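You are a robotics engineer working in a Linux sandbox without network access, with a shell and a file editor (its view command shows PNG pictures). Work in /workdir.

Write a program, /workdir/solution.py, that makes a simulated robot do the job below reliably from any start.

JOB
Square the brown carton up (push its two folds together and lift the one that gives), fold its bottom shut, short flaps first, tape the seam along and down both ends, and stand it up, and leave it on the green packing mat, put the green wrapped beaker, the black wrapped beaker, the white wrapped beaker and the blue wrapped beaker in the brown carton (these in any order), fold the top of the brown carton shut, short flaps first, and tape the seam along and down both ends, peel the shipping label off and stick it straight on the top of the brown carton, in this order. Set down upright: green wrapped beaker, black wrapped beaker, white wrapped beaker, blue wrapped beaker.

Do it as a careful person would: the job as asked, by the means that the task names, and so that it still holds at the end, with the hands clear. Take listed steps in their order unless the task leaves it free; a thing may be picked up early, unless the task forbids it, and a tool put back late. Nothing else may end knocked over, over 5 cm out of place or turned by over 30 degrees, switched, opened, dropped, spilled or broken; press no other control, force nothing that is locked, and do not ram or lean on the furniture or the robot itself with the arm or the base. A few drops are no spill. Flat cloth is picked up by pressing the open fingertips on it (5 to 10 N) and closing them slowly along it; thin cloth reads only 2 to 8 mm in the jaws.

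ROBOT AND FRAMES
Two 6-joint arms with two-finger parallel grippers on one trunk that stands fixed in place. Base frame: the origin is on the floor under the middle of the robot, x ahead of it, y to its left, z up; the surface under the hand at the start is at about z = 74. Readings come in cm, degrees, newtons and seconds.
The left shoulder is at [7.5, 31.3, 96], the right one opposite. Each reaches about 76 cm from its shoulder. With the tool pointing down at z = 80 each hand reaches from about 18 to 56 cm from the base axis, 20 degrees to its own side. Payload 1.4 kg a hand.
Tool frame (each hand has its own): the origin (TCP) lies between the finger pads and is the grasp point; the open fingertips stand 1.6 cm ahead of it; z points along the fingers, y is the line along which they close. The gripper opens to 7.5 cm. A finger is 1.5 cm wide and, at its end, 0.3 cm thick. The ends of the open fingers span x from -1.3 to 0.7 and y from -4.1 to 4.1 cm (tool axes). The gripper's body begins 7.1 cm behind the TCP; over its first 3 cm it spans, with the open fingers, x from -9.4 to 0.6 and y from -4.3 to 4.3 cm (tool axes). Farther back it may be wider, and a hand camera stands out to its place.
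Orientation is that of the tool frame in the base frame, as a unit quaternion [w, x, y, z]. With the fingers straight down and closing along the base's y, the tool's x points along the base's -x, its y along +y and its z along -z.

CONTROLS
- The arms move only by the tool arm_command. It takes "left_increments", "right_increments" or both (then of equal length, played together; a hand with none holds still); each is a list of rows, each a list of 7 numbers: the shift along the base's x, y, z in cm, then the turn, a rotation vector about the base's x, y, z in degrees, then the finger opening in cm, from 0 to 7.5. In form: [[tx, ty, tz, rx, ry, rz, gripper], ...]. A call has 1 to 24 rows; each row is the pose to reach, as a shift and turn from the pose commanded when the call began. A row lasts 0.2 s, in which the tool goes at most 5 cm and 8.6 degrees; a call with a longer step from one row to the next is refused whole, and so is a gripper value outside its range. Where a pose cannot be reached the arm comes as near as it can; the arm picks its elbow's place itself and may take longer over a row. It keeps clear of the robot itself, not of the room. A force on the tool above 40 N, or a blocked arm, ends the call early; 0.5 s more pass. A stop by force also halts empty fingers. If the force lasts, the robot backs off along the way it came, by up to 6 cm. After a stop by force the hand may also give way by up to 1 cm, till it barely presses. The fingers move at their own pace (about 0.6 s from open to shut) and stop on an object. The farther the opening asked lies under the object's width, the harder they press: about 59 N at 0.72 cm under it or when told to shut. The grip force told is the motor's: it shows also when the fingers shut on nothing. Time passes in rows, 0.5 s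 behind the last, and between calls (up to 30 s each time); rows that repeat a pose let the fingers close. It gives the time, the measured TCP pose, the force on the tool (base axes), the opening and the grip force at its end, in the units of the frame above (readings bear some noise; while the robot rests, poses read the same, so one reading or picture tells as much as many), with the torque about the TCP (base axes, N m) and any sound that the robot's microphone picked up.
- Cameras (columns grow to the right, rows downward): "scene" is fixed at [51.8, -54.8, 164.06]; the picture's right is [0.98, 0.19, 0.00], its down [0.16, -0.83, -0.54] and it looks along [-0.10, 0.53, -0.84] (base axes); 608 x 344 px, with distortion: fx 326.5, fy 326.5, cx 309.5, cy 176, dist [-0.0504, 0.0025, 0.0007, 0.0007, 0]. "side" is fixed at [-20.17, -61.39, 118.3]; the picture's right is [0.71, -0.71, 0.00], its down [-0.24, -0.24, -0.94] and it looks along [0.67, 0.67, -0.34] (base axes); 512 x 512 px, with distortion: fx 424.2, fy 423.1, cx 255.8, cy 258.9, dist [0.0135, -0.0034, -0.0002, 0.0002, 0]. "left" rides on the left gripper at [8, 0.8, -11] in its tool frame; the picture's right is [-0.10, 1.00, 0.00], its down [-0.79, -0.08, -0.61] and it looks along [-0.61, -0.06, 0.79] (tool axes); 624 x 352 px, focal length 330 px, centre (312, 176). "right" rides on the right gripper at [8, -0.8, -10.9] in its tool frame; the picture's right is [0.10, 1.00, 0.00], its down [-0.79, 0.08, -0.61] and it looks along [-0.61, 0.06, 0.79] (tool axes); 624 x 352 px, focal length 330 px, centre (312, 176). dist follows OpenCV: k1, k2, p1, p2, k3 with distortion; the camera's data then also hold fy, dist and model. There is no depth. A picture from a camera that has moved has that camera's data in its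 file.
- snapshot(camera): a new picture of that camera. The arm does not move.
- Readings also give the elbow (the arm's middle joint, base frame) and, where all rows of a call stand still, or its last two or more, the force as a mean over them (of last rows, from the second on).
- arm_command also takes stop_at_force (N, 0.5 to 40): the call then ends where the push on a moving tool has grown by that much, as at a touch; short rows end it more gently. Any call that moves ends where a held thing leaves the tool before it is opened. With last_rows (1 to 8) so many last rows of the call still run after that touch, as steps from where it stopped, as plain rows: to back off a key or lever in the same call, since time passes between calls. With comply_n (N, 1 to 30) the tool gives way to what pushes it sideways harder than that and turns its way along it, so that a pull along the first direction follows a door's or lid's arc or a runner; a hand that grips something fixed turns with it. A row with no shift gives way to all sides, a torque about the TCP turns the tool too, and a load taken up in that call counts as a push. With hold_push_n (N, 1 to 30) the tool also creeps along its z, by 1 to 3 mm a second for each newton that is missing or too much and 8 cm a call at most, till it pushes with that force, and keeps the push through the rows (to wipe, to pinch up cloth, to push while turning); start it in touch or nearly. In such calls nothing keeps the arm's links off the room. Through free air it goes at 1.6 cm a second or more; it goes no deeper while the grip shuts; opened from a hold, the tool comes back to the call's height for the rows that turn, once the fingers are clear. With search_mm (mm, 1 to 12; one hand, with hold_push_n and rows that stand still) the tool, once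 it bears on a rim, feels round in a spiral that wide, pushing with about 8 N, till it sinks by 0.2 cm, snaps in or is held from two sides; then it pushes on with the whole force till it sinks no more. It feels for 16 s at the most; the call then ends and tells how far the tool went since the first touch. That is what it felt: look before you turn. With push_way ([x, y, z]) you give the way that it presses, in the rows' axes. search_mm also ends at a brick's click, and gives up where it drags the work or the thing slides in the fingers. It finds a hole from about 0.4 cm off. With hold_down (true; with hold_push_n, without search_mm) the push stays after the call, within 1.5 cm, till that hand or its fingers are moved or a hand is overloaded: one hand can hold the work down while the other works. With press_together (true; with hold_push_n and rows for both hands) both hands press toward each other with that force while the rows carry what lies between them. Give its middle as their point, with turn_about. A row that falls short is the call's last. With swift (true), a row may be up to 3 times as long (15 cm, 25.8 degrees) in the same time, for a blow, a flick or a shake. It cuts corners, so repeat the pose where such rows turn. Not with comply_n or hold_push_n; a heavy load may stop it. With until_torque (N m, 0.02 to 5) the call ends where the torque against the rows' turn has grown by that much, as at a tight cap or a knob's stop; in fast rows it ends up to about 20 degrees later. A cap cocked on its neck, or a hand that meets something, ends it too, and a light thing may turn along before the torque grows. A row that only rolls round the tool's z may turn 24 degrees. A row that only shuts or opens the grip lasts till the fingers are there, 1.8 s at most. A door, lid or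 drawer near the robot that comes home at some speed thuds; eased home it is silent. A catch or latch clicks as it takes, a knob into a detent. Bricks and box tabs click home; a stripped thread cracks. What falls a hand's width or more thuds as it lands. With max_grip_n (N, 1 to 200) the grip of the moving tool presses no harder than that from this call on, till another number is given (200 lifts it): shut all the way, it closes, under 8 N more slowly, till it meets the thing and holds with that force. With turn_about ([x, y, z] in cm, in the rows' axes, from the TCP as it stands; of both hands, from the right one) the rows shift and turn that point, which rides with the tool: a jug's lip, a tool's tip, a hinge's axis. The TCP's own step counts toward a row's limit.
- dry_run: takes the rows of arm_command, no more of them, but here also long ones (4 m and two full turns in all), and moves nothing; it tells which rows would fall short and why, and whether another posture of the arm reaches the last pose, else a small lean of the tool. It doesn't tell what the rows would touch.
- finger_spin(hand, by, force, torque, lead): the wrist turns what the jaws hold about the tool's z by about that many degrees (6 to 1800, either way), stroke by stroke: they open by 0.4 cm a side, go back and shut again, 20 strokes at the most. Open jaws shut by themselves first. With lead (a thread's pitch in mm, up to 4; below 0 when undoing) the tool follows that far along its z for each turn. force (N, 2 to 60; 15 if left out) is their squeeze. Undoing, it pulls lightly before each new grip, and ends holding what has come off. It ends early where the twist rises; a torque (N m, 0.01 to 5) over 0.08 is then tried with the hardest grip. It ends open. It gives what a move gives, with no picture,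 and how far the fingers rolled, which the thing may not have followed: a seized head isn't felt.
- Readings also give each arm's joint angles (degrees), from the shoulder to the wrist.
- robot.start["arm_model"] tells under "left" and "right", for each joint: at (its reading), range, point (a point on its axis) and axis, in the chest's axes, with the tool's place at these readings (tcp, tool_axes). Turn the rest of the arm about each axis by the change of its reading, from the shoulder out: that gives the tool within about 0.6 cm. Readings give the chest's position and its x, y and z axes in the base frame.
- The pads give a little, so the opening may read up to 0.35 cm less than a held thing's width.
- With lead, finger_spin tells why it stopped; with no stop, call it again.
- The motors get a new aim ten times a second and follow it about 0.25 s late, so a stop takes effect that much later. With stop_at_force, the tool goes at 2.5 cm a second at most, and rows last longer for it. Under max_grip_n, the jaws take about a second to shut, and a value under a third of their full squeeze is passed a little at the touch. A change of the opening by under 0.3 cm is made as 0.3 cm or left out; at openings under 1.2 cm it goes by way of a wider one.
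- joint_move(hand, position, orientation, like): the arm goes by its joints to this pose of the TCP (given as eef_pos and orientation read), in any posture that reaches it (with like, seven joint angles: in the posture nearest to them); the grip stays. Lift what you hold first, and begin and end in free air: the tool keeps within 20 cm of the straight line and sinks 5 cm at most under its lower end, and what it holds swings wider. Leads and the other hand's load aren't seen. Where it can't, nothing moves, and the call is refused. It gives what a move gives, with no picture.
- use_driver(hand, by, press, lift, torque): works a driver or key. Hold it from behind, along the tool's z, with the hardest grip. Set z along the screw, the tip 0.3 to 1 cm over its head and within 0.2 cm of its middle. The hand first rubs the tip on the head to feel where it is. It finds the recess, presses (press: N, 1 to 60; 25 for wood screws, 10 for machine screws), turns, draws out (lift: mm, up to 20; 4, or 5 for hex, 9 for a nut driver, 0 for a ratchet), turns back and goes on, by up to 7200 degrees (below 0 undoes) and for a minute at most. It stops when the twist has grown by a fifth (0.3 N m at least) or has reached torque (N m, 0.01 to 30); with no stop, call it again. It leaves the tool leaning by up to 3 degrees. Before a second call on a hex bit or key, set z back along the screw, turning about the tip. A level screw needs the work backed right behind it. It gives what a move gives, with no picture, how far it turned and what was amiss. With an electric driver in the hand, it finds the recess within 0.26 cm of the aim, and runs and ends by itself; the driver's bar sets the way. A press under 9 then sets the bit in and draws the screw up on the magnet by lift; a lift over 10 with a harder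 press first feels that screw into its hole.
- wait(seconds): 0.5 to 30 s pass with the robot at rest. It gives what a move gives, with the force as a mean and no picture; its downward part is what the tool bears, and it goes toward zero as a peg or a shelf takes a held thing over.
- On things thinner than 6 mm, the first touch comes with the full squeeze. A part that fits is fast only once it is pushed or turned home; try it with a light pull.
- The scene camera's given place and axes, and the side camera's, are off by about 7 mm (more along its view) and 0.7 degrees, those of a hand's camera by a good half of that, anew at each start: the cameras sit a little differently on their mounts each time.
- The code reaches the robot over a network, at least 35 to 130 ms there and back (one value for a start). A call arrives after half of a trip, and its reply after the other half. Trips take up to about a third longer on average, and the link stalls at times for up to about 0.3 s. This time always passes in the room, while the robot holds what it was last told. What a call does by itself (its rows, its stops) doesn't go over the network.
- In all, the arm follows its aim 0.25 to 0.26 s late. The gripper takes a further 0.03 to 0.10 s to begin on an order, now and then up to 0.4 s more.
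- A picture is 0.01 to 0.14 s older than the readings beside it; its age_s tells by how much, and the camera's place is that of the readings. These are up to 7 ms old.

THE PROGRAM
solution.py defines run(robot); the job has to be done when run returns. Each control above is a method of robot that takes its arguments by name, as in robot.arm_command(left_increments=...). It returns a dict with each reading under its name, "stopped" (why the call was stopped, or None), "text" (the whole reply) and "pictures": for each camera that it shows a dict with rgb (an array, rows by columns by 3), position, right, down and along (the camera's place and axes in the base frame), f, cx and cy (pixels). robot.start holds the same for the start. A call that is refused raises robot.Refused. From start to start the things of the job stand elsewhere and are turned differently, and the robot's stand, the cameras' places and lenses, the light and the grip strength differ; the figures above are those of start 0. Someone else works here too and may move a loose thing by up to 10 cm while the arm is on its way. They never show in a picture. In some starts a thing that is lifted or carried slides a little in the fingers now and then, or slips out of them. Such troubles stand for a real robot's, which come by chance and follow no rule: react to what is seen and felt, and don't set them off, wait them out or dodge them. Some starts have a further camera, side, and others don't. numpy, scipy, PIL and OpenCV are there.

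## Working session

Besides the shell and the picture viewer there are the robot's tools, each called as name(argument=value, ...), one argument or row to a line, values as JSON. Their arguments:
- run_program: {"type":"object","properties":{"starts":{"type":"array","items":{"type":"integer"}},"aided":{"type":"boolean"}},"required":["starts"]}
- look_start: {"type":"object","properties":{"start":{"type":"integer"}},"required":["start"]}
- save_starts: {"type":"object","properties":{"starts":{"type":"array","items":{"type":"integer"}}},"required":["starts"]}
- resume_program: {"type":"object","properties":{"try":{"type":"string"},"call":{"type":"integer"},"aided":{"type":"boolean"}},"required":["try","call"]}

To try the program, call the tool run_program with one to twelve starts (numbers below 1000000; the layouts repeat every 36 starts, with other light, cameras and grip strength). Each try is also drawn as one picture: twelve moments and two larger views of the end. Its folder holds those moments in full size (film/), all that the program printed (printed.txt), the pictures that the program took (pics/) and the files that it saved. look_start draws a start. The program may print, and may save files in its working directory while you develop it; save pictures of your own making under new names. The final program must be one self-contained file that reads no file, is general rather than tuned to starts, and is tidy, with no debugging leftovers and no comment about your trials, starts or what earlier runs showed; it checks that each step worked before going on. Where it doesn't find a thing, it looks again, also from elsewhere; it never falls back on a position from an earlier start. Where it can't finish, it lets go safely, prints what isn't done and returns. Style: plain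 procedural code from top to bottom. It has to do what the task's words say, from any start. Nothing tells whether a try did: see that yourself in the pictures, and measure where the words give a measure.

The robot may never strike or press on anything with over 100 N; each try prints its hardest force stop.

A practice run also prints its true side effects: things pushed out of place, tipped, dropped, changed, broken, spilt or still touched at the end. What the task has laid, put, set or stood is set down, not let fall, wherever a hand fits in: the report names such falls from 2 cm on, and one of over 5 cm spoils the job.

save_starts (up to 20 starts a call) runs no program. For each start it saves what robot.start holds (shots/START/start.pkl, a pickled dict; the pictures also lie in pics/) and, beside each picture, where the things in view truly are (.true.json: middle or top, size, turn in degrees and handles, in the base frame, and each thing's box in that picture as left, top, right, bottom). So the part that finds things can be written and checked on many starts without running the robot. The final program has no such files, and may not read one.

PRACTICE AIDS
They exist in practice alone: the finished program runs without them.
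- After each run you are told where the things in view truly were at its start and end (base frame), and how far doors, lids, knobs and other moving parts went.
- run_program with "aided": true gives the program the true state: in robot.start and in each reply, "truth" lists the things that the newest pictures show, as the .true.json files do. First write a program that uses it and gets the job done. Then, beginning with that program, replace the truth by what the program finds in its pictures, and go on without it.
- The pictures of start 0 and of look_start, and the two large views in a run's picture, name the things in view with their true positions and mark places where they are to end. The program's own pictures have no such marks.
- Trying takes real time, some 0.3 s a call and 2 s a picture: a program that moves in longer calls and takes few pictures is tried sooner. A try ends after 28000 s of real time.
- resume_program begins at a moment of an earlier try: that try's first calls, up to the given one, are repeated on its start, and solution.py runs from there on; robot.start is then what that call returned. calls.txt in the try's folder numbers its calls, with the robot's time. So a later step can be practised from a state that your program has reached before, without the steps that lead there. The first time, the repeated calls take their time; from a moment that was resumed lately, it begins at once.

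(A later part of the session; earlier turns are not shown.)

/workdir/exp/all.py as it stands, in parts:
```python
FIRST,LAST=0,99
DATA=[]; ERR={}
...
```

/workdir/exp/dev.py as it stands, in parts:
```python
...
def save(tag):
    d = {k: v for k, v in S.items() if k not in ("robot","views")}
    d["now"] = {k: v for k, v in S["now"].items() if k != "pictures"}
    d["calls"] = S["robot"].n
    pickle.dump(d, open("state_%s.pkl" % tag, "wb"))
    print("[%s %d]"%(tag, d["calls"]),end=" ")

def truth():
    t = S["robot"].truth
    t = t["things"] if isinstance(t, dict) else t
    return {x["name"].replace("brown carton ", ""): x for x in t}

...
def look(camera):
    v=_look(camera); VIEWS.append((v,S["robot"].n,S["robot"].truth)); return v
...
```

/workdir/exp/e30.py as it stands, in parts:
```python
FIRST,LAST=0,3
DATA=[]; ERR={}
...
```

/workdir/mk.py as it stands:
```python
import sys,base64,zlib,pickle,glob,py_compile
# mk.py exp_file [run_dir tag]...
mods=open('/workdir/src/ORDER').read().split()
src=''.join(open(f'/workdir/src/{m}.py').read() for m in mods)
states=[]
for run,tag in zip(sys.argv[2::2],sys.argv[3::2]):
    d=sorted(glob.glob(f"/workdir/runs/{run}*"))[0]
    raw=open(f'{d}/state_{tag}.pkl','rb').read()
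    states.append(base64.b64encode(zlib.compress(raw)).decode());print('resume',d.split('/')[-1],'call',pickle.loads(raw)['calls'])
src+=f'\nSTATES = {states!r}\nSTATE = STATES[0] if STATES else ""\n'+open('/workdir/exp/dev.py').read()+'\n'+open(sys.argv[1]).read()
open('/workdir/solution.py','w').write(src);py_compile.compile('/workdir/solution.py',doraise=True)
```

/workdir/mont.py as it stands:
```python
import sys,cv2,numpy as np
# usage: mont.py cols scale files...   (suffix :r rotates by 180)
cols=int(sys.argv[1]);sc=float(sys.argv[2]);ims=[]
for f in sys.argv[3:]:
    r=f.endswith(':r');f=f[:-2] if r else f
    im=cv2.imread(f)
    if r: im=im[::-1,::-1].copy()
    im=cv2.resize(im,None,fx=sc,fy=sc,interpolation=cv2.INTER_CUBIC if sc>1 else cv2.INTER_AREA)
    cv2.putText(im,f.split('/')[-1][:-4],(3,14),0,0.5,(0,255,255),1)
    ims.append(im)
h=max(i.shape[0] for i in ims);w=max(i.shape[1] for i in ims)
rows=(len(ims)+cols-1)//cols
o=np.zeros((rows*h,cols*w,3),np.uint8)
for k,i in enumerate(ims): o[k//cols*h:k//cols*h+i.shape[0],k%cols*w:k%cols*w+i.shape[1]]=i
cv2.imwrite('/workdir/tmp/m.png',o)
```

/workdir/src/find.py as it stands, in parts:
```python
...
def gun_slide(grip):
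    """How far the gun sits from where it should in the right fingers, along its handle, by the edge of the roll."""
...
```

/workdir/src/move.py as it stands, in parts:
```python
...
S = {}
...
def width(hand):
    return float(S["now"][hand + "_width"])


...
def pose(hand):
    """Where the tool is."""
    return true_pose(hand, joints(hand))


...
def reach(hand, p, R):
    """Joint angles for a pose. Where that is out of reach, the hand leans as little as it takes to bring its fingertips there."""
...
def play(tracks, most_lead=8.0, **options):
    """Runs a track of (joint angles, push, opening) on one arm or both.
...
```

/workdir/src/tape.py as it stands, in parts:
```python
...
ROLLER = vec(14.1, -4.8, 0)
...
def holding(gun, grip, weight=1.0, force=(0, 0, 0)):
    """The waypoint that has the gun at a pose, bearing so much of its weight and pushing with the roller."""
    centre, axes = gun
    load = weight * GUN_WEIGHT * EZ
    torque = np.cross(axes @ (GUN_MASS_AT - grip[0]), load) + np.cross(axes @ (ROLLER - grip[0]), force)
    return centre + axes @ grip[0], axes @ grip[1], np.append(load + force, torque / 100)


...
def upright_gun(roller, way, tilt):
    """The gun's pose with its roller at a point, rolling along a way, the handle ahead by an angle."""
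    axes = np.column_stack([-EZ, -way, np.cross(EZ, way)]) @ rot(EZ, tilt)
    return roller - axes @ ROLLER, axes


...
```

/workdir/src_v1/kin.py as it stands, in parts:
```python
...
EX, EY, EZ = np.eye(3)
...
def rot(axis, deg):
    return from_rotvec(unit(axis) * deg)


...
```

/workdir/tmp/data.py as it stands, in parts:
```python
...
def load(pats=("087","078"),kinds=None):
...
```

View /workdir/tmp/m.png

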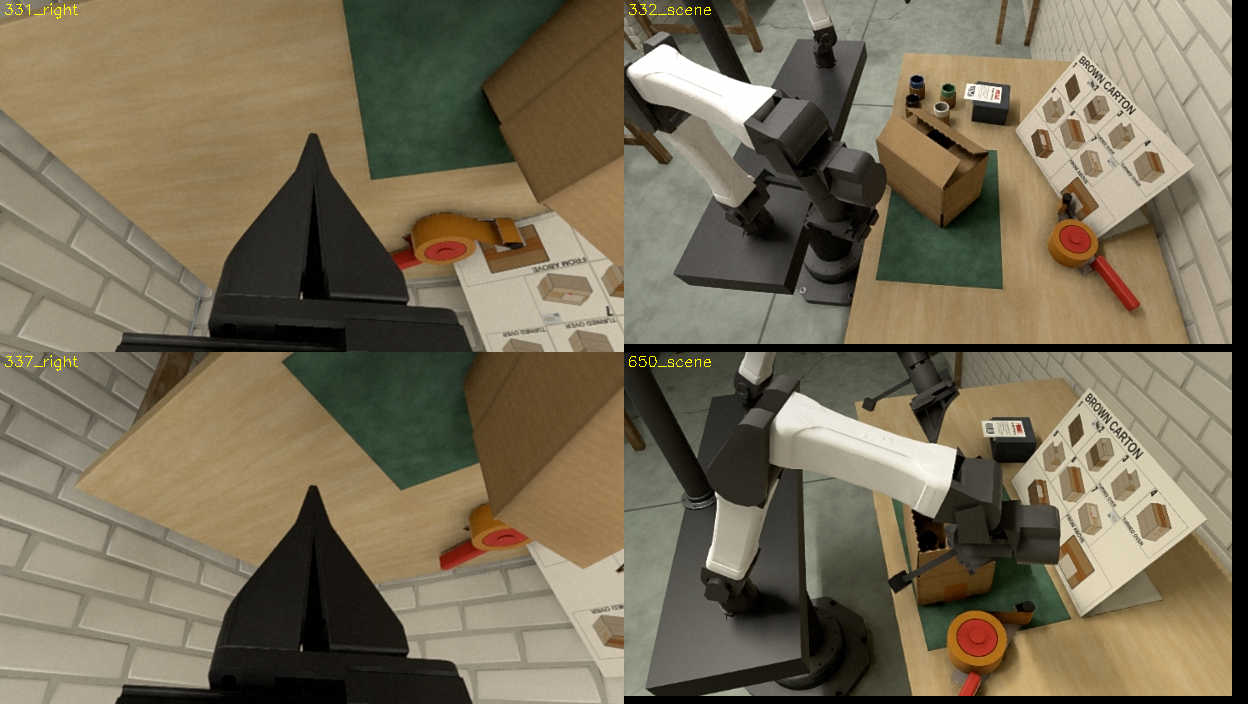

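```bash
cd /workdir && awk '$1>=507 && $1<=560' runs/093_start10/calls.txt | awk '{printf "%s:%s:%s ",$1,$2,substr($4,1,4)}'; python3 mont.py 2 1 runs/093_start10/film/08_1090s.png runs/093_start10/film/09_1191s.png; python3 -c "
from PIL import Image; print(Image.open('/workdir/runs/093_start10/film/08_1090s.png').size)"
```

```text
507:1118.0:arm_ 508:1118.0:snap 509:1118.0:snap 510:1122.8:arm_ 511:1122.8:snap 512:1122.8:snap 513:1122.9:snap 514:1125.3:arm_ 515:1127.2:arm_ 516:1128.4:arm_ 517:1129.5:arm_ 518:1130.7:arm_ 519:1131.9:arm_ 520:1133.0:arm_ 521:1134.2:arm_ 522:1135.3:arm_ 523:1136.5:arm_ 524:1137.7:arm_ 525:1138.8:arm_ 526:1140.0:arm_ 527:1141.1:arm_ 528:1142.3:arm_ 529:1143.4:arm_ 530:1144.6:arm_ 531:1145.8:arm_ 532:1148.0:arm_ 533:1149.3:arm_ 534:1150.5:arm_ 535:1151.6:arm_ 536:1152.8:arm_ 537:1153.9:arm_ 538:1155.1:arm_ 539:1156.3:arm_ 540:1157.4:arm_ 541:1158.6:arm_ 542:1159.7:arm_ 543:1160.9:arm_ 544:1162.1:arm_ 545:1163.2:arm_ 546:1164.4:arm_ 547:1165.5:arm_ 548:1166.7:arm_ 549:1167.9:arm_ 550:1173.3:arm_ 551:1177.5:arm_ 552:1181.7:arm_ 553:1186.3:arm_ 554:1186.4:snap 555:1191.0:arm_ 556:1191.1:snap 557:1191.1:snap 558:1196.4:arm_ 559:1196.4:snap 560:1196.5:snap (640, 400)
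```

View /workdir/tmp/m.png

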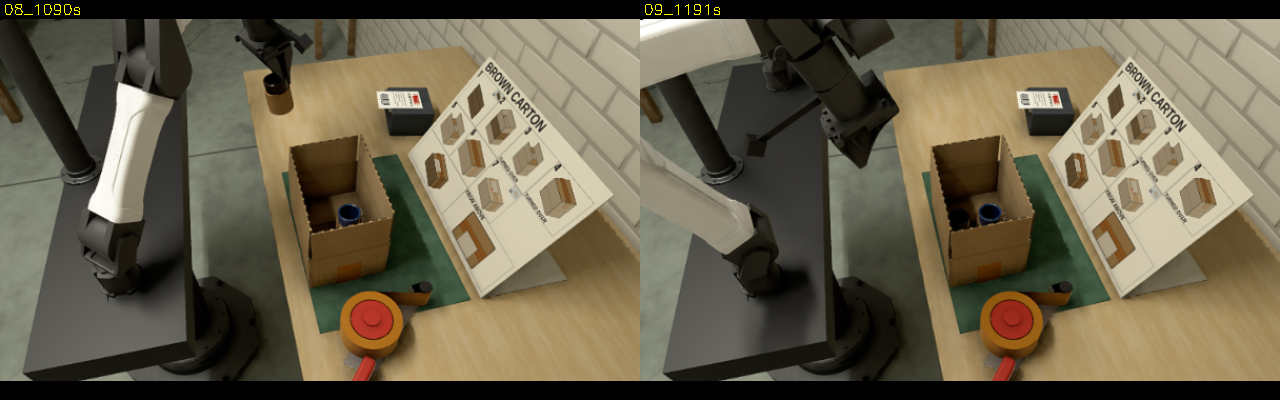

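```bash
cd /workdir && cat exp/e31.py; sed -n 80,140p exp/dev.py; cat > exp/e32.py <<'EOF'
exec(open('/workdir/exp/all.py').read()) if 0 else None
EOF
python3 - <<'EOF'
import pickle,numpy as np
np.set_printoptions(precision=1,suppress=True,linewidth=200)
for s in (10,5):
    d=pickle.load(open(f'/workdir/runs/093_start{s}/state_s6.pkl','rb')); print(s,d['calls'],{k:d[k] for k in('sent','unsure','grip','offset','shift')}, d['now']['left_joint angles'],d['now']['right_joint angles'])
    L=pickle.load(open(f'/workdir/runs/093_start{s}/log.pkl','rb')); print(len(L))
L=pickle.load(open(f'/workdir/runs/093_start10/log.pkl','rb'))
for k in range(len(L)-135,len(L)-105,3): print(k,*[ (L[k][h][0]-L[k][h][2],L[k][h][3][:3]) for h in('left','right')])
EOF
```

```text
FIRST,LAST=0,1
DATA=[]; ERR={}
def pack(v):
    if "packed" not in v:
        d={k:v[k] for k in ("name","f","mid","dist","at","axes","on_tool","q","width","tool") if k in v}; d["png"]=cv2.imencode(".jpg",v["rgb"],[1,96,cv2.IMWRITE_JPEG_SAMPLING_FACTOR,cv2.IMWRITE_JPEG_SAMPLING_FACTOR_444])[1]; v["packed"]=d
    return v["packed"]
def plain(x): return [plain(y) for y in x if not(isinstance(y,dict) and "parts" in y)] if isinstance(x,(tuple,list)) else x
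def note(name,views,found):
    if FAKE: return
    T={}
    for v,n,t in VIEWS[-4:]:
        if any(v is w for w in views) or not views: T.update({x["name"]:x for x in (t["things"] if isinstance(t,dict) else t)})
    if T: S["robot"].truth=list(T.values())
    del VIEWS[:-4]
    T=truth(); box={k:v for k,v in S.get("box",{}).items() if k!="model"}
    DATA.append(dict(kind=name,views=[pack(v) for v in views],found=plain(found),truth=T,mat=S["mat"].copy(),box=box,call=S["robot"].n,pose={h:pose(h) for h in SIDE}))
    f=lambda v:"["+" ".join("%.1f"%x for x in v)+"]"
    if name=="carton":
        msg="%s%s h%.0f s%d q%.2f"%(found[3],f(found[1][:2]),found[2],found[4],found[0])
        try:
            c,B,th=true_box(); e=(found[1]-c)[:2]; msg+=" e"+f(e)+" dh%.0f th%.0f "%(wrap(2*(found[2]-heading_of(B[:,0])))/2,th)
            if "half" in found[3] or "ajar" in found[3]: msg+=flaps("b" if "bottom" in found[3] else "t")
        except Exception: pass
        print(" ",msg)
    elif name=="tape": print("  tape"," ".join("%.2f"%x for x in found))
    elif name=="in hand": print("slide%.1f"%found[0],end=" ")
    elif name=="label on top": print("  label q%.2f"%found[0],f((found[1]-S["box"]["at"])@rot(EZ,S["box"]["heading"])),"%.0f"%(found[2]-S["box"]["heading"]))
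def fake_perception():
    G=globals(); T=FAKET
    def fc(near,heading,*shapes,**k):
        sh=shapes[0]
        if "box" not in S: c=T["brown carton"]; near,heading=vec(*c["centre"][:2],MAT_Z)+7.5*rot(EZ,c["yaw"])@EX,c["yaw"]+90
        elif shapes==("flat",): near,heading=S["place"]["flat"],0.
        elif sh=="flat": sh="lying"; near=near+2*EY
        inspect(vec(near[0],near[1],82),SIDE,0,44); S["views"]=[]
        S["box"]=dict(at=vec(near[0],near[1],MAT_Z),heading=heading,shape=sh,skew=0,model=None); return S["box"]
    def fb(cs): [inspect(vec(x,y,79),[h],distance=44) for h,x,y in SWEEP if "beakers" not in S]; swing(left=HOME,right=HOME); S.setdefault("beakers",{c:vec(*T[c+" wrapped beaker"]["centre"][:2],TABLE_Z) for c in cs})
    def f1(h,c): inspect(S["beakers"][c]+5*EZ,[h],0,32); return S["beakers"][c]
    def fg(near,h): inspect(near,["right"]); return near,rot(EZ,h)
    def fl(near,d): inspect(near,["left"],0,d); S["label"]=vec(*T["shipping label"]["centre"]),T["shipping label"]["yaw"]+90; return S["label"]
    G.update(find_carton=fc,find_beakers=fb,find_beaker=f1,find_gun=fg,find_label=fl,confirm=lambda *a:0,confirm_beaker=lambda *a:0,tape_shows=lambda h:1,label_on_top=lambda h:0,gun_slide=lambda g:0)
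def run(robot):
    dev_begin(robot)
    if FAKE: fake_perception()
    try:
        for k in range(S.get("stage",0),min(LAST+1,len(STAGES))):
            STAGES[k][0](); S["stage"]=k+1; S.pop("views",0); save("s%d"%(k+1))
            if k==0 and not FAKE and truth().get("green packing mat"): print("off",S["mat"][:2]-truth()["green packing mat"]["top"][:2])
        print("ALL DONE t=%.0f"%S["now"]["time"])
    except Exception as e:
        import traceback; print("FAILED",repr(e),[(f.name,f.lineno) for f in traceback.extract_tb(e.__traceback__)][1:6])
    if not FAKE: pickle.dump(DATA,open("data.pkl","wb"))
    quiet()
N=[0]
def hk(tag):
    look("scene"); look("left")
    if "side" in S["robot"].start["pictures"]: look("side")
    T=truth(); print(" ",tag,"L",tip("left").round(1),(tip("left")-aim("left")[0]-aim("left")[1]@TIP).round(1),"R",tip("right").round(1),"FL",S["now"]["left_ft_force"],"c",true_box()[0].round(1),"th%.0f"%rw())
    if tag=="pushed":
        N[0]+=1
        if N[0]==2: raise KeyError
HOOK[0]=hk
    A=[];B=[]
    for k,m in mid.items():
        x=T.get("brown carton" if k=="front" else k+" wall")
        if x: A.append(m);B.append(x["centre"])
        for e,sg in (("bottom",1),("top",-1)):
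            x=T.get("%s %s flap"%(k,e))
            if x: A.append(m+sg*EZ*(5.1 if k in("front","back") else 4.7));B.append(x["pivot"])
    A=np.array(A);B=np.array(B,float)
    R=Rot.align_vectors(B-B.mean(0),A-A.mean(0))[0].as_matrix()
    return B.mean(0)-R@A.mean(0),R,th
VIEWS=[]
_look=look
def look(camera):
    v=_look(camera); VIEWS.append((v,S["robot"].n,S["robot"].truth)); return v
def dump():
    keep=("name","f","mid","dist","at","axes","on_tool","q","width","tool")
    pickle.dump({"views":[({k:v[k] for k in keep if k in v},n,t) for v,n,t in VIEWS],"S":{k:v for k,v in S.items() if k not in("robot","now")}},open("views.pkl","wb"))
FAKE=False
DEBUG=True
def box(c,yaw=-88):
    if FAKE: return vec(*c),rot(EZ,yaw)@EX
    c,B,th=true_box(); u=unit(B[:,0]*vec(1,1,0)); return c,u*np.sign(-u[1])
def top_of(c0=(43,-6,86.8),h0=18):
    if FAKE: return vec(*c0)+5.1*EZ,h0
    c,u=box(c0); return c+5.1*EZ,heading_of(u)
def flaps(e="b"):
    T=truth(); return " ".join("%s=%.0f"%(n[0],T[n]["now"]) for n in sorted(T) if n.endswith(("bottom flap" if e=="b" else "top flap")))
def rp(tag,e="b",hands=SIDE):
    c,B,th=true_box(); u=unit(B[:,0]*vec(1,1,0)); u*=np.sign(-u[1]); up=B[:,2]*np.sign(B[2,2])
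    f = lambda v: "[" + " ".join("%.1f" % x for x in v) + "]"
    print(" ",tag,"c",f(c),"h%.0f tilt%.0f th%.0f"%(heading_of(u),np.degrees(np.arccos(min(1,up[2]))),th),flaps(e),"|"," ".join("%s e%s F%s"%(h[0],f(pose(h)[0]-aim(h)[0]),f(S["now"][h+"_ft_force"])) for h in hands))
def flap_at(name,p):
    """radius and stand-off of a point on a flap"""
    if name not in truth(): return "?"
    x=truth()[name]; piv=np.array(x["pivot"]); d=np.array(x["centre"])-piv
    c,B,th=true_box(); ax=B[:,0] if name.startswith(("front","back")) else B[:,1]
    d=unit(d-ax*(d@ax)); n=np.cross(ax,d); n*=np.sign(n@(piv-c))
    return "r%.1f o%.1f"%((p-piv)@d,(p-piv)@n)
def true_gun(c=(50.5,-42.4,76.9),yaw=5):
    g=None if FAKE else truth().get("red tape gun")
    if g: c,yaw=g["centre"],g["yaw"]
    return vec(*c),rot(EZ,yaw)
def others():
    for n,x in truth().items():
        if "tape" in n: print("    ",{k:v for k,v in x.items() if k not in("box","size")})
def gun_tools(c0=(41,-8,86.8),h0=15):
    rev=gun_grip(-5.0,20,True)
    top,h=top_of(c0,h0); way=rot(EZ,h)@EY; top=top+0.17*EZ; side=np.cross(way,EZ)
    def w(u,z,a,fu=0,fz=0): return holding(upright_gun(top+u*way+z*EZ,way,a),rev,1,fu*way+fz*EZ)
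    def tell(tag,see=True):
        c,A=held_gun(rev); d=c+A@ROLLER-top
        print(tag,"u%.1f s%.1f z%.1f a%.0f"%(d@way,d@side,d[2],np.degrees(np.arctan2(-A[:,0]@way,-A[2,0]))),"F %.1f %.1f %.1f"%tuple(np.array([way,side,EZ])@S["now"]["right_ft_force"]),end=" ")
        if not FAKE:
            if see: look("scene")
            rp("",hands=())
    return top,h,way,w,tell
def watch(hand,cam,tgt,low=84):
    best=None
    for roll in range(-180,180,10):
        p,R=view_pose(cam,tgt,rot(tgt-cam,roll)@EZ); q,room=solve(hand,p,R)
        z=min((p+R@vec(*x))[2] for x in ((0,0,1.6),(-9.4,0,-7),(9,0,-11)))
10 509 {'sent': {'left': array([-25.1,  -5.5, 100.4,  65.3,  89.7,  -0.2]), 'right': array([ -0.9, -19.2, 105.4,  76.3,  80.9, -27.5])}, 'unsure': set(), 'grip': {'left': 0, 'right': 0}, 'offset': {'left': array([-0. , -0.1,  0.6,  3.3, -1.6, -0.1]), 'right': array([ 0. , -0.4,  0.8, -0.8, -1. , -0.8])}, 'shift': {'left': array([1.6, 0.3, 0.5]), 'right': array([ 0.2, -0.7,  0.9])}} [-25.1, -4.8, 0.0, 99.4, 65.6, 89.8, -0.6] [-1.4, -18.7, 0.0, 105.1, 76.0, 81.0, -27.5]
470
5 512 {'sent': {'left': array([-25.1,  -5.5, 100.4,  64.7,  89.7,  -0.2]), 'right': array([ -6.9, -21.5, 110.9,  75.1,  75.2, -36.4])}, 'unsure': set(), 'grip': {'left': 0, 'right': 0}, 'offset': {'left': array([-0.3, -0.1, -0.3,  0.7, -0.8, -1.3]), 'right': array([-0.3, -0.8,  0.6, -4.3,  0.6,  2.8])}, 'shift': {'left': array([ 0. , -0.3,  0.4]), 'right': array([-1.7,  0. ,  0.7])}} [-24.8, -5.0, 0.0, 100.2, 64.6, 90.0, 0.0] [-7.4, -21.3, 0.0, 110.7, 74.5, 75.3, -36.2]
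481
335 (array([-0.3, -0.5,  0.4,  0.1, -0.5,  0.2]), array([0.8, 0.8, 1.2])) (array([ 0.2, -1.3, -0.2, -0.5,  0.5, -0.1]), array([ 1.1,  2.3, -0.1]))
338 (array([-0.3, -0.4,  0.4,  0.1, -0.4,  0.2]), array([0.5, 0.5, 0.4])) (array([ 0.1,  1.3, -0. , -0. , -0.5,  0.3]), array([ 0.8, -1. ,  4.8]))
341 (array([-0.3, -0.4,  0.3,  0.1, -0.4,  0.2]), array([1.4, 0.8, 0.5])) (array([-0.2, -0.8,  0.7, -0.5, -0.3,  0.2]), array([ 0.1, -0.6,  0.6]))
344 (array([-0.3,  0.8, -0.4, -0.2, -0.4,  0. ]), array([-1.2,  1.2, -0.9])) (array([-0.4,  0.6, -0.6, -0.1, -0.7, -0. ]), array([-2.2,  2. , -0.5]))
347 (array([ 1.4,  0.8, -0.7, -3.2, -1.6,  1. ]), array([-2.1,  6.5,  2.5])) (array([ 2.4, -0.4,  1.1,  0.8, -3.6,  1.8]), array([-0.2, -8.4,  1.3]))
350 (array([ 2.2,  1. , -0.9, -5.4, -3.5,  1.6]), array([-1.8,  9.4,  1.6])) (array([ 3.1,  0.7,  0.9,  3. , -6.4,  2.1]), array([  0.5, -11.3,   2.8]))
353 (array([ 2.3,  1. , -0.9, -5.4, -3.5,  1.6]), array([-1.6, 10.4,  2.6])) (array([ 3.1,  0.7,  0.9,  3.1, -6.5,  2.2]), array([ -1.5, -11.1,   1.6]))
356 (array([ 2.3,  1. , -0.9, -5.4, -3.5,  1.6]), array([-2.8,  9.8,  2.8])) (array([ 3.1,  0.7,  1. ,  3.1, -6.6,  2.2]), array([ -1.7, -10.4,   2.3]))
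359 (array([ 2.3,  1. , -0.9, -5.4, -3.5,  1.6]), array([-1.6,  9.9,  2.4])) (array([ 3.1,  0.7,  1. ,  3.1, -6.6,  2.2]), array([ -2.3, -10.7,   2.3]))
362 (array([ 2.3,  1. , -0.9, -5.4, -3.5,  1.6]), array([-1.8, 10.3,  2.4])) (array([ 3.1,  0.7,  1. ,  3.1, -6.6,  2.2]), array([ -2.1, -11.1,   2.8]))
```

```bash
cd /workdir && python3 - <<'EOF'
import pickle,numpy as np,glob
for s in (10,3,5,6,7,9,11,12,22):
    D=pickle.load(open(f'/workdir/runs/093_start{s}/data.pkl','rb')); out=[];last=None
    for d in D:
        T=d['truth']; v=tuple(round(T[n+' top flap']['now']) if n+' top flap' in T else None for n in('back','front'))
        v=tuple(a if a is not None else (last[i] if last else 0) for i,a in enumerate(v))
        if v!=last and max(v)<40: out.append('%d:%s%s'%(d['call'],d['kind'].replace('confirm ','c ')[:7] if s==10 else '',v))
        last=v
    print(s,*out)
EOF
sed 's/  */ /g' runs/093_start10/printed.txt | head -24 | cut -c1-150
```

```text
10 59:label(0, 0) 124:carton(0, 1) 127:tape gu(1, 1) 193:carton(1, 2) 206:carton(1, 1) 256:carton(1, 2) 307:carton(1, 0) 336:carton(5, 0) 557:carton(4, 0)
3 60:(0, 0) 165:(0, 2) 172:(2, 2) 224:(2, 1) 274:(2, 2) 338:(2, 1) 354:(1, 1)
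5 60:(0, 0) 162:(0, -1) 209:(0, 2) 222:(0, 1) 259:(0, 2) 310:(0, 1) 350:(1, 1)
6 61:(0, 0) 153:(0, 2) 160:(2, 2) 212:(2, 1) 247:(2, 2) 311:(2, 1) 327:(1, 1)
7 59:(0, 0) 180:(0, 2) 183:(1, 2) 241:(1, 1) 279:(1, 2) 343:(1, 1)
9 60:(0, 0) 125:(0, 1) 186:(0, 2) 287:(0, 1) 303:(1, 1)
11 58:(0, 0) 281:(0, 1) 469:(1, 1)
12 59:(0, 0) 153:(0, 2) 182:(0, 1) 226:(0, 2) 314:(0, 1) 354:(1, 1)
22 60:(0, 0) 125:(0, 2) 132:(2, 2) 184:(2, 1) 235:(2, 2) 286:(2, 1) 315:(1, 1)
calibrated {'left': 929, 'right': 861} 0.34 [ 52.69 -15.5 0. ] [ 52.05 -20.09 -0.1 ]
 flat[47.0 -27.0] h7 s0 q0.55 e[-0.3 -0.2] dh1 th2 
[s1 72] off [-0.45 -0.09]
 flat[46.8 -25.2] h1 s0 q0.55 e[-0.2 -0.4] dh-0 th2 
span 34.5
 lying[46.9 -17.0] h1 s-3 q0.45 e[-0.1 -0.1] dh0 th92 
[s2 108] lean 70 80 [-10, -10, -10, -8]
 bottom open[45.8 -16.3] h5 s13 q0.42 e[-0.2 0.0] dh-1 th76 
 bottom open[45.3 -16.5] h1 s6 q0.41 e[-0.3 -0.1] dh-1 th83 
short [138, 140]
 bottom half shut[46.6 -16.8] h1 s0 q0.44 e[-0.1 -0.2] dh-1 th88 b=-1 f=-1 l=87 r=87
[s3 193] bottom half shut[49.3 -10.7] h35 s-3 q0.42 e[-0.0 -0.0] dh-1 th92 b=-1 f=-1 l=86 r=86
 bottom half shut[46.1 -13.4] h50 s3 q0.43 e[-0.1 -0.1] dh0 th87 b=-1 f=-1 l=86 r=86
 bottom ajar[46.1 -13.2] h50 s0 q0.42 e[-0.1 -0.1] dh-1 th87 b=52 f=52 l=89 r=89
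straddle -0.2
held [0.2 0.1] 1 slide0.2 #277:r #279:r #281:rr #284:rr #285:rr #288:r #289:r #291:snap bottom shut[46.1 -13.4] h53 s0 q0.48 e[-0.2 -0.1] dh-1 th87 
 tape 1.26 1.26 1.26 1.25
[s4 307] bottom shut[45.3 -16.6] h2 s0 q0.49 e[-0.1 -0.2] dh-0 th87 
lean 70 82 [-12, -12, -12, -12]
 on its side[45.5 -16.1] h0 s0 q0.45 e[-0.2 0.0] dh-0 th87 
lean 70 82 [-12, -12, -12, -12]
 top open[45.0 -16.3] h-1 s0 q0.43 e[-0.3 -0.1] dh0 th87 
 top open[45.3 -20.6] h0 s0 q0.43 e[-0.3 -0.0] dh1 th87 
[s5 364] Hitch: the fingers missed the white beaker
```

```bash
cd /workdir && grep -o -H "#[0-9]* [^#]*left the tool" runs/*/printed.txt | sed 's/  */ /g' | cut -c1-140; grep -o -H "Hitch: the fingers missed.*" runs/*/printed.txt | cut -c1-100; grep -n "def gun_model" -A32 src/match.py; grep -n "def locate" -B48 -A14 src/match.py | grep -v "^--" | cut -d- -f2- | cut -c1-220
```

```text
runs/019_start1/printed.txt:#111 stopped in row 3 (right hand): the held thing left the tool
runs/036_start1/printed.txt:#93 stopped in row 3 (left hand): the held thing left the tool
runs/078_start15/printed.txt:#371 stopped in row 6 (right hand): the held thing left the tool
runs/088_start4/printed.txt:#168 stopped in row 8 (right hand): the held thing left the tool
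runs/088_start6/printed.txt:#82 stopped in row 6 (left hand): the held thing left the tool
runs/089_start22/printed.txt:#501 stopped in row 6 (left hand): the held thing left the tool
runs/089_start6/printed.txt:#280 heard: thud / stopped in row 12 (right hand): the held thing left the tool
runs/093_start6/printed.txt:#471 stopped in row 4 (right hand): the held thing left the tool
runs/093_start8/printed.txt:#286 heard: thud / stopped in row 13 (right hand): the held thing left the tool
runs/093_start10/printed.txt:Hitch: the fingers missed the white beaker
runs/093_start3/printed.txt:Hitch: the fingers missed the blue beaker
165:def gun_model():
166-    handle = np.vstack([line((-14.5, y, z), (-2.7, y, z), 0.7) for y in (-2.6, -0.7) for z in (-1.3, 1.3)])
167-    red = np.vstack([handle[::2, :3] * vec(1, 0.75, 0.75) - 0.41 * EY, ring(HUB, 3, 16)[:, :3], ring(HUB, 1.5, 8)[:, :3]])
168-    return {"parts": {"edges": np.vstack([handle, ring(HUB, 3.7, 28), ring(HUB, 5.4, 28)]), "red": red, "orange": ring(HUB, 4.6, 16)[:, :3]}, "panels": [], "tint": 0.6, "turns": 1}
169-
170-
171-def label_model(on_feeder=True):
172-    parts = {"edges": outline(*[LABEL_HALF * vec(x, y, 0) for x, y in ((-1, -1), (1, -1), (1, 1), (-1, 1))], spacing=0.6),
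173-             "paper": patch(-LABEL_HALF, 11.4 * EX, 7.6 * EY, 1.0)}
174-    if on_feeder:
175-        parts["dark"] = np.vstack([patch(vec(-2.5, y, -0.3), 10.5 * EX, 1.2 * EY, 0.8) for y in (-5.5, 4.3)] + [patch(vec(6.2, -4, -0.3), 1.8 * EX, 8 * EY, 0.8)])
176-    return {"parts": parts, "panels": [], "tint": 0.6, "turns": 1}
177-
178-
179-def beaker_model(colour, whole):
180-    """A beaker's rim, or all of it as it looks from along its x axis."""
181-    def side(radius, heights):
182-        return np.array([radius * rot(EZ, a) @ EX + z * EZ for a in (-50, -25, 0, 25, 50) for z in heights])
183-
184-    rim = BEAKER_HEIGHT * EZ
185-    parts = {"edges": np.vstack([ring(rim, 2.3), ring(rim, 1.85)]), colour: np.vstack([ring(rim, 2.05, 16), ring(rim, 1.4, 8)])[:, :3]}
186-    if whole:
187-        arcs = np.vstack([ring(z * EZ, BEAKER_RADIUS - 0.05) for z in (0.1, 5.1)])
188-        parts["edges"] = np.vstack([parts["edges"], arcs[arcs[:, 0] > 0.5]] + [line((0.2, y, 0.3), (0.2, y, 4.8), 0.6) for y in (-2.6, 2.6)])
189-        parts.update({colour: np.vstack([ring(rim, 2.05, 16)[:, :3], side(2.25, (6.1, 6.7))]), "brown": side(2.6, (1, 2.5, 4))})
190-    return {"parts": parts, "panels": [], "tint": 0.3, "turns": 0}
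    for corner, a, b in panels:
        into = np.linalg.inv(np.column_stack([a, b, unit(np.cross(a, b))]))
        p, e = (points - corner) @ into.T, into @ (eye - corner)
        cut = p[:, :2] + (e[:2] - p[:, :2]) * (p[:, 2] / (p[:, 2] - e[2] + 1e-9))[:, None]
        clear &= ~((p[:, 2] * e[2] < 0) & (np.abs(p[:, 2]) > 0.25) & (np.abs(cut - 0.5) < 0.51).all(1))
    return clear


def fitness(views, model, places, heading, slack):
    """How well a model fits the pictures at each of these places, give or take so many cm: one row for its edges and one for its colours."""
    R, middle = rot(EZ, heading), places.mean(0)
    total, count = np.zeros((2, len(places))), np.full((2, 1), 1e-6)
    for view in views:
        eye = (view["at"] - middle) @ R
        for kind, points in model["parts"].items():
            points = points[in_sight(points[:, :3], eye, model["panels"])]
            at = places[:, None] + points[:, :3] @ R.T
            pixels = project(view, at)
            if kind == "edges":
                way = project(view, at + 0.3 * points[:, 3:] @ R.T) - pixels
                layers = np.rint(np.arctan2(way[..., 1], way[..., 0]) * 8 / np.pi).astype(int) % 8
                total[0] += look_up(evidence(view, kind, int(slack * view["f"][0] / max(25, np.linalg.norm(eye)))), layers, pixels).sum(1)
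            else:
                total[1] += look_up(evidence(view, kind, 0), 0, pixels).sum(1)
            count[int(kind != "edges")] += len(points)
    return total / count


def best_poses(views, model, near, heading, reach, swivel, step, turn, count=1):
    """The best few unlike poses on a grid round a place and a heading, each with its score."""
    steps = np.arange(-round(reach / step), round(reach / step) + 1) * step
    places = near + np.array([(x, y, 0) for x in steps for y in steps])
    headings = heading + np.arange(-round(swivel / turn), round(swivel / turn) + 1) * turn
    scores = np.array([vec(1, model["tint"]) @ fitness(views, model, places, h, 0.55 * step) for h in headings])
    found = []
    for _ in range(count):
        i, k = np.unravel_index(scores.argmax(), scores.shape)
        found.append((scores[i, k], places[k], headings[i]))
        scores[np.ix_(np.abs(wrap(headings - headings[i])) < 3.5 * turn, np.linalg.norm(places - places[k], axis=1) < 2.5 * step)] = -9
    return found


def refine(views, model, place, heading, steps=(0.6, 0.25, 0.1)):
    for step in steps:
        score, place, heading = best_poses(views, model, place, heading, 2 * step, 8 * step * model["turns"], step, 4 * step)[0]
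    return score, place, heading


125:def locate(views, model, near, heading, reach, swivel):
    """The score, place and heading with which a model fits best, within so many cm and degrees of where it is expected."""
    rough = best_poses(views, model, near, heading, reach, swivel, 1.3, 6, 4)
    _, place, heading = max((refine(views, model, *pose[1:], (0.6, 0.35)) for pose in rough), key=lambda pose: pose[0])
    fits = [refine([view], model, place, heading, (0.3, 0.12)) for view in views]
    weights = [max(fit[0] - 0.15, 0.001) * (1 if view["name"] in SIDE else 0.6) for view, fit in zip(views, fits)]
    return [np.average([fit[k] for fit in fits], axis=0, weights=weights) for k in range(3)]


def flat_model():
    z = 0.9
    slots = [line((s * 5, y, z), (s * 12.2, y, z), 0.9) for s in (-1, 1) for y in (3.25, 3.7)]
    rim = outline((-12.6, -18.7, z), (12.6, -18.7, z), (12.6, 18.6, z), (-12.6, 18.6, z))
    return {"parts": {"edges": np.vstack([rim] + slots), "card": patch(vec(-12.6, -18.7, z), 25.2 * EX, 37.3 * EY, 2.5)}, "panels": [], "tint": 0.4, "turns": 1}
```

```bash
cd /workdir; ls runs/089_start6/pics | tail -8; python3 - <<'EOF'
import pickle,numpy as np
np.set_printoptions(precision=1,suppress=True,linewidth=200)
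for r in('093_start8','089_start6'):
    D=pickle.load(open(f'/workdir/runs/{r}/data.pkl','rb'))
    for d in D[-9:]:
        g=d['truth'].get('red tape gun'); print(r,d['call'],d['kind'],{k:v for k,v in g.items() if k in('centre','yaw','tilt','size')} if g else None, list(d['truth'].keys()) if 0 else '')
print([k for k in D[0]['truth']]); 
import json,glob
t=json.load(open(glob.glob('/workdir/shots/8/*scene*.true.json')[0])) if glob.glob('/workdir/shots/8/*scene*.true.json') else None
print([ (x['name'],x.get('centre'),x.get('size'),x.get('yaw')) for x in (t['things'] if isinstance(t,dict) else t) if 'carton' not in x['name']] if t else glob.glob('/workdir/shots/8/*'))
EOF
python3 mont.py 2 1 $(ls runs/089_start6/pics/*.png | tail -4)
```

```text
573_right.json
573_right.png
574_scene.json
574_scene.png
576_right.json
576_right.png
577_scene.json
577_scene.png
093_start8 267 carton {'centre': [44.3, -43.1, 77.0], 'size': [30.7, 12.5, 5.8], 'yaw': 55.0, 'tilt': 1} 
093_start8 270 tape gun {'centre': [44.3, -43.1, 77.0], 'size': [30.7, 12.5, 5.8], 'yaw': 55.0, 'tilt': 1} 
093_start8 274 confirm carton {'centre': [44.3, -43.1, 77.0], 'size': [30.7, 12.5, 5.8], 'yaw': 55.0, 'tilt': 1} 
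093_start8 280 confirm tape gun {'centre': [44.3, -43.1, 77.0], 'size': [30.7, 12.5, 5.8], 'yaw': 55.0, 'tilt': 1} 
093_start8 296 carton None 
093_start8 296 tape None 
093_start8 299 tape gun None 
093_start8 302 tape gun None 
093_start8 305 tape gun None 
089_start6 466 confirm carton None 
089_start6 477 carton None 
089_start6 481 confirm carton None 
089_start6 518 carton None 
089_start6 522 confirm carton None 
089_start6 531 carton None 
089_start6 534 tape gun None 
089_start6 537 tape gun None 
089_start6 540 tape gun None 
['brown carton', 'green packing mat', 'green wrapped beaker', 'inside', 'black wrapped beaker', 'white wrapped beaker', 'blue wrapped beaker', 'shipping label', 'label feeder', 'right bottom flap', 'red tape gun', 'left bottom flap', 'back bottom flap', 'back wall', 'front bottom flap', 'left wall']
['/workdir/shots/8/start.pkl', '/workdir/shots/8/pics']
```

View /workdir/tmp/m.png

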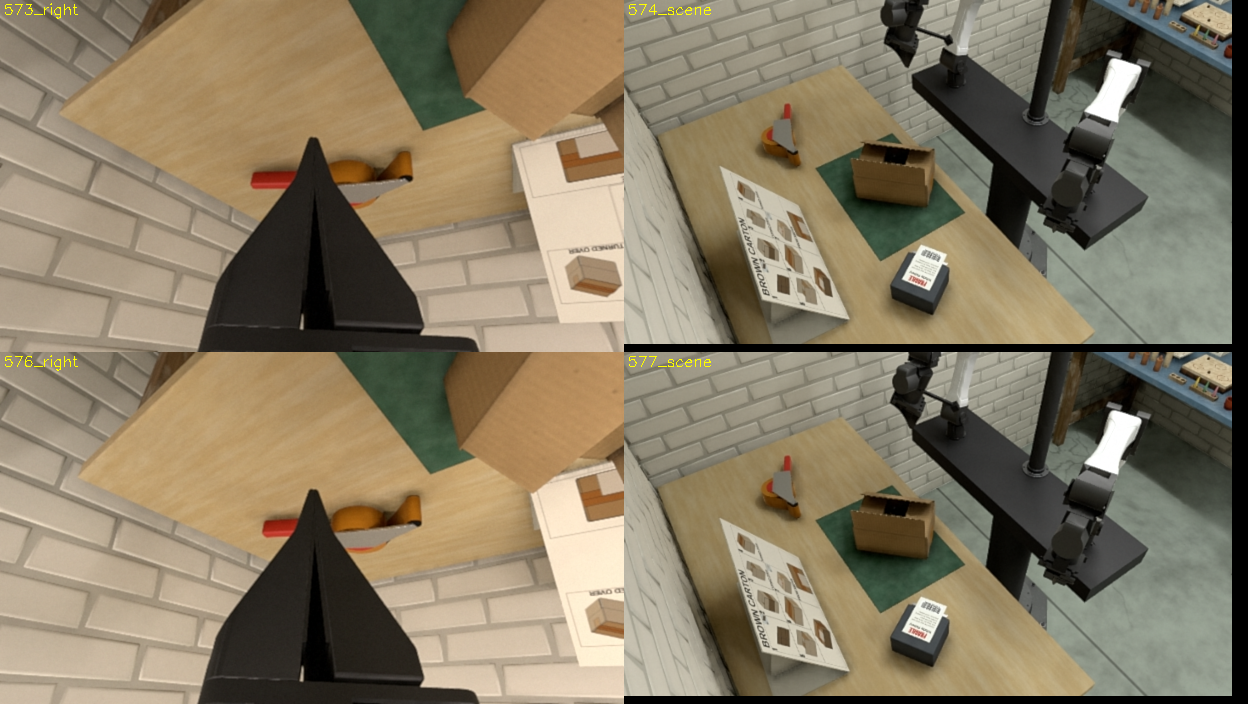

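```bash
cd /workdir && cat > exp/e32.py <<'EOF'
exec(open('/workdir/exp/all.py').read())
EOF
python3 - <<'EOF'
s=open('/workdir/exp/all.py').read().replace('FIRST,LAST=0,99','FIRST,LAST=0,3')
s+='''
_ts=tape_seam
def tape_seam(top,heading,grip):
    save("lifted")
    way=rot(EZ,heading)@EY
    w=holding(upright_gun(top-21*way+4*EZ,way,0),grip)
    q0,q1=S["goal"]["right"].copy(),reach("right",*w[:2])
    for t in np.linspace(0,1,7):
        play({"right":[(q0+(q1-q0)*t,w[2],0)]})
        look("scene"); gun_slide(grip); g=truth().get("red tape gun",{})
        p,R=pose("right"); A=R@grip[1].T; c=p-A@grip[0]
        print("t%.2f w%.2f"%(t,width("right")),S["now"]["right_finger_force"],c.round(1),g.get("centre"),g.get("tilt"),"roller",(c+A@ROLLER).round(1))
    raise KeyError
'''
open('/workdir/exp/e32.py','w').write(s)
EOF
python3 mk.py exp/e32.py 093_start8 s3
```

```text
resume 093_start8 call 217
```

resume_program(
  try="093_start8",
  call=217,
  aided=true,
)

```text
start 8: the program ran to its end; ended at 623 s after 89 calls; force stops 0; side effects: carton back bottom is still touched; carton front bottom is still touched; pc gun is still touched; picture: runs/094_start8/film.png
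truly, at the start (base frame, cm): brown carton middle [48.2, -15.0, 74.4], turned -42.0 degrees; green packing mat top [47.5, -15.0, 74.2], turned -90.0 degrees; green wrapped beaker middle [32.7, 10.2, 77.6], turned -57.0 degrees; brown carton inside top [45.2, -18.3, 82.0], turned -42.0 degrees; black wrapped beaker middle [35.6, 19.8, 77.6], turned -54.0 degrees; white wrapped beaker middle [44.7, 16.7, 77.6], turned 94.0 degrees; blue wrapped beaker middle [35.8, 29.5, 77.6], turned 102.0 degrees; shipping label middle [57.6, 24.0, 81.5], turned -96.0 degrees; brown carton left bottom flap middle [39.9, -18.9, 75.0], turned to 0.0 degrees (shut 90.0, open 0.0); brown carton left wall middle [45.6, -12.6, 75.0], turned to 2.0 degrees (shut 90.0, open 0.0); brown carton front bottom flap middle [42.2, -21.5, 74.4], turned to 0.0 degrees (shut 90.0, open 0.0); brown carton left top flap middle [51.3, -6.3, 75.0], turned to 0.0 degrees (shut 90.0, open 0.0); label feeder middle [60.2, 23.7, 77.7], turned -96.0 degrees; brown carton front top flap middle [54.2, -8.4, 74.4], turned to 0.0 degrees (shut 90.0, open 0.0); brown carton back bottom flap middle [53.3, -31.6, 75.3], turned to 0.0 degrees (shut 90.0, open 0.0); brown carton back wall middle [59.3, -25.1, 75.3], turned to 178.0 degrees (shut 90.0, open 0.0)
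truly, at the end (base frame, cm): brown carton middle [38.3, -14.8, 86.8], turned -39.0 degrees; green packing mat top [47.5, -15.0, 74.2], turned -90.0 degrees; green wrapped beaker middle [46.5, 25.9, 77.6], turned -26.0 degrees; brown carton inside top [43.1, -8.9, 91.3], turned -39.0 degrees; black wrapped beaker middle [35.6, 19.8, 77.6], turned -54.0 degrees; white wrapped beaker middle [44.7, 16.7, 77.6], turned 94.0 degrees; blue wrapped beaker middle [35.8, 29.5, 77.6], turned 102.0 degrees; shipping label middle [57.6, 24.0, 81.5], turned -96.0 degrees; brown carton front bottom flap middle [40.7, -11.9, 91.9], turned to 90.3 degrees (shut 90.0, open 0.0); brown carton left bottom flap middle [37.6, -4.5, 91.5], turned to 90.0 degrees (shut 90.0, open 0.0); brown carton back bottom flap middle [46.1, -6.3, 91.9], turned to 90.3 degrees (shut 90.0, open 0.0); red tape gun middle [63.0, -26.0, 109.1], turned 6.0 degrees; brown carton right bottom flap middle [49.2, -13.6, 91.5], turned to 90.0 degrees (shut 90.0, open 0.0); brown carton left wall middle [34.7, -2.0, 86.8], turned to 87.4 degrees (shut 90.0, open 0.0); brown carton back wall middle [48.5, -3.4, 86.8], turned to 92.6 degrees (shut 90.0, open 0.0); brown carton right wall middle [52.0, -16.2, 86.8], turned to 87.4 degrees (shut 90.0, open 0.0)
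truly, parts that move: brown carton left bottom flap turns from 90 (shut) to 0 (open) degrees: 0 at the start, 0 to 144.6 on the way, 90 at the end; brown carton left wall turns from 90 (shut) to 0 (open) degrees: 2 at the start, 2 to 135 on the way, 87.4 at the end; brown carton front bottom flap turns from 90 (shut) to 0 (open) degrees: 0 at the start, 0 to 90.3 on the way, 90.3 at the end; brown carton left top flap turns from 90 (shut) to 0 (open) degrees: 0 at the start, 0 to 0.7 on the way, 0.7 at the end; brown carton front top flap turns from 90 (shut) to 0 (open) degrees: 0 at the start, -1.9 to 2.3 on the way, 2.3 at the end; brown carton back bottom flap turns from 90 (shut) to 0 (open) degrees: 0 at the start, 0 to 90.3 on the way, 90.3 at the end; brown carton back wall turns from 90 (shut) to 0 (open) degrees: 178 at the start, 45 to 178 on the way, 92.6 at the end; brown carton back top flap turns from 90 (shut) to 0 (open) degrees: 0 at the start, 0 to 1.3 on the way, 0.9 at the end
```

```bash
cd /workdir && sed 's/  */ /g' runs/094_start8/printed.txt | tail -11 | cut -c1-200; python3 mont.py 4 0.5 $(ls runs/094_start8/pics/*.png | tail -14 | head -12)
```

```text
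 bottom ajar[43.4 -9.0] h50 s0 q0.44 e[0.1 0.2] dh-1 th87 b=52 f=52 l=89 r=89
straddle -0.5
held [-0. -0.1] 1 [lifted 285] slide0.4 t0.00 w2.20 56.7 [ 44.5 -43.7 88.3] [44.6, -43.5, 88.6] 1 roller [ 56.5 -34.9 88.1]
slide1.8 t0.17 w2.20 55.7 [ 47.3 -41.1 91.7] [47.1, -40.8, 91.8] 18 roller [ 54.7 -28.2 92.6]
slide0.2 t0.33 w2.20 55.5 [ 49.9 -38.6 94.5] [49.4, -38.5, 94.5] 36 roller [ 51.4 -23.8 94.6]
slide0.2 t0.50 w2.20 56.1 [ 52.9 -36.2 97.3] [52.3, -36.2, 97.2] 53 roller [ 49.1 -22.1 94.4]
slide0.2 t0.67 w2.20 55.2 [ 56.2 -33.5 100.3] [55.6, -33.7, 100.0] 68 roller [ 49.4 -22.4 93.1]
slide0.4 t0.83 w2.20 55.6 [ 60. -30.2 103.9] [59.3, -30.5, 103.5] 81 roller [ 53.4 -23.1 92.6]
slide0.2 t1.00 w2.20 56.0 [ 63.5 -25.6 109.7] [63.0, -26.0, 109.1] 91 roller [ 60.3 -22.3 95.6]
FAILED KeyError() [('tape_bottom', 1838), ('seal', 1818), ('attempt', 386), ('hold_and_tape', 1804), ('tape_seam', 2135)]
 
```

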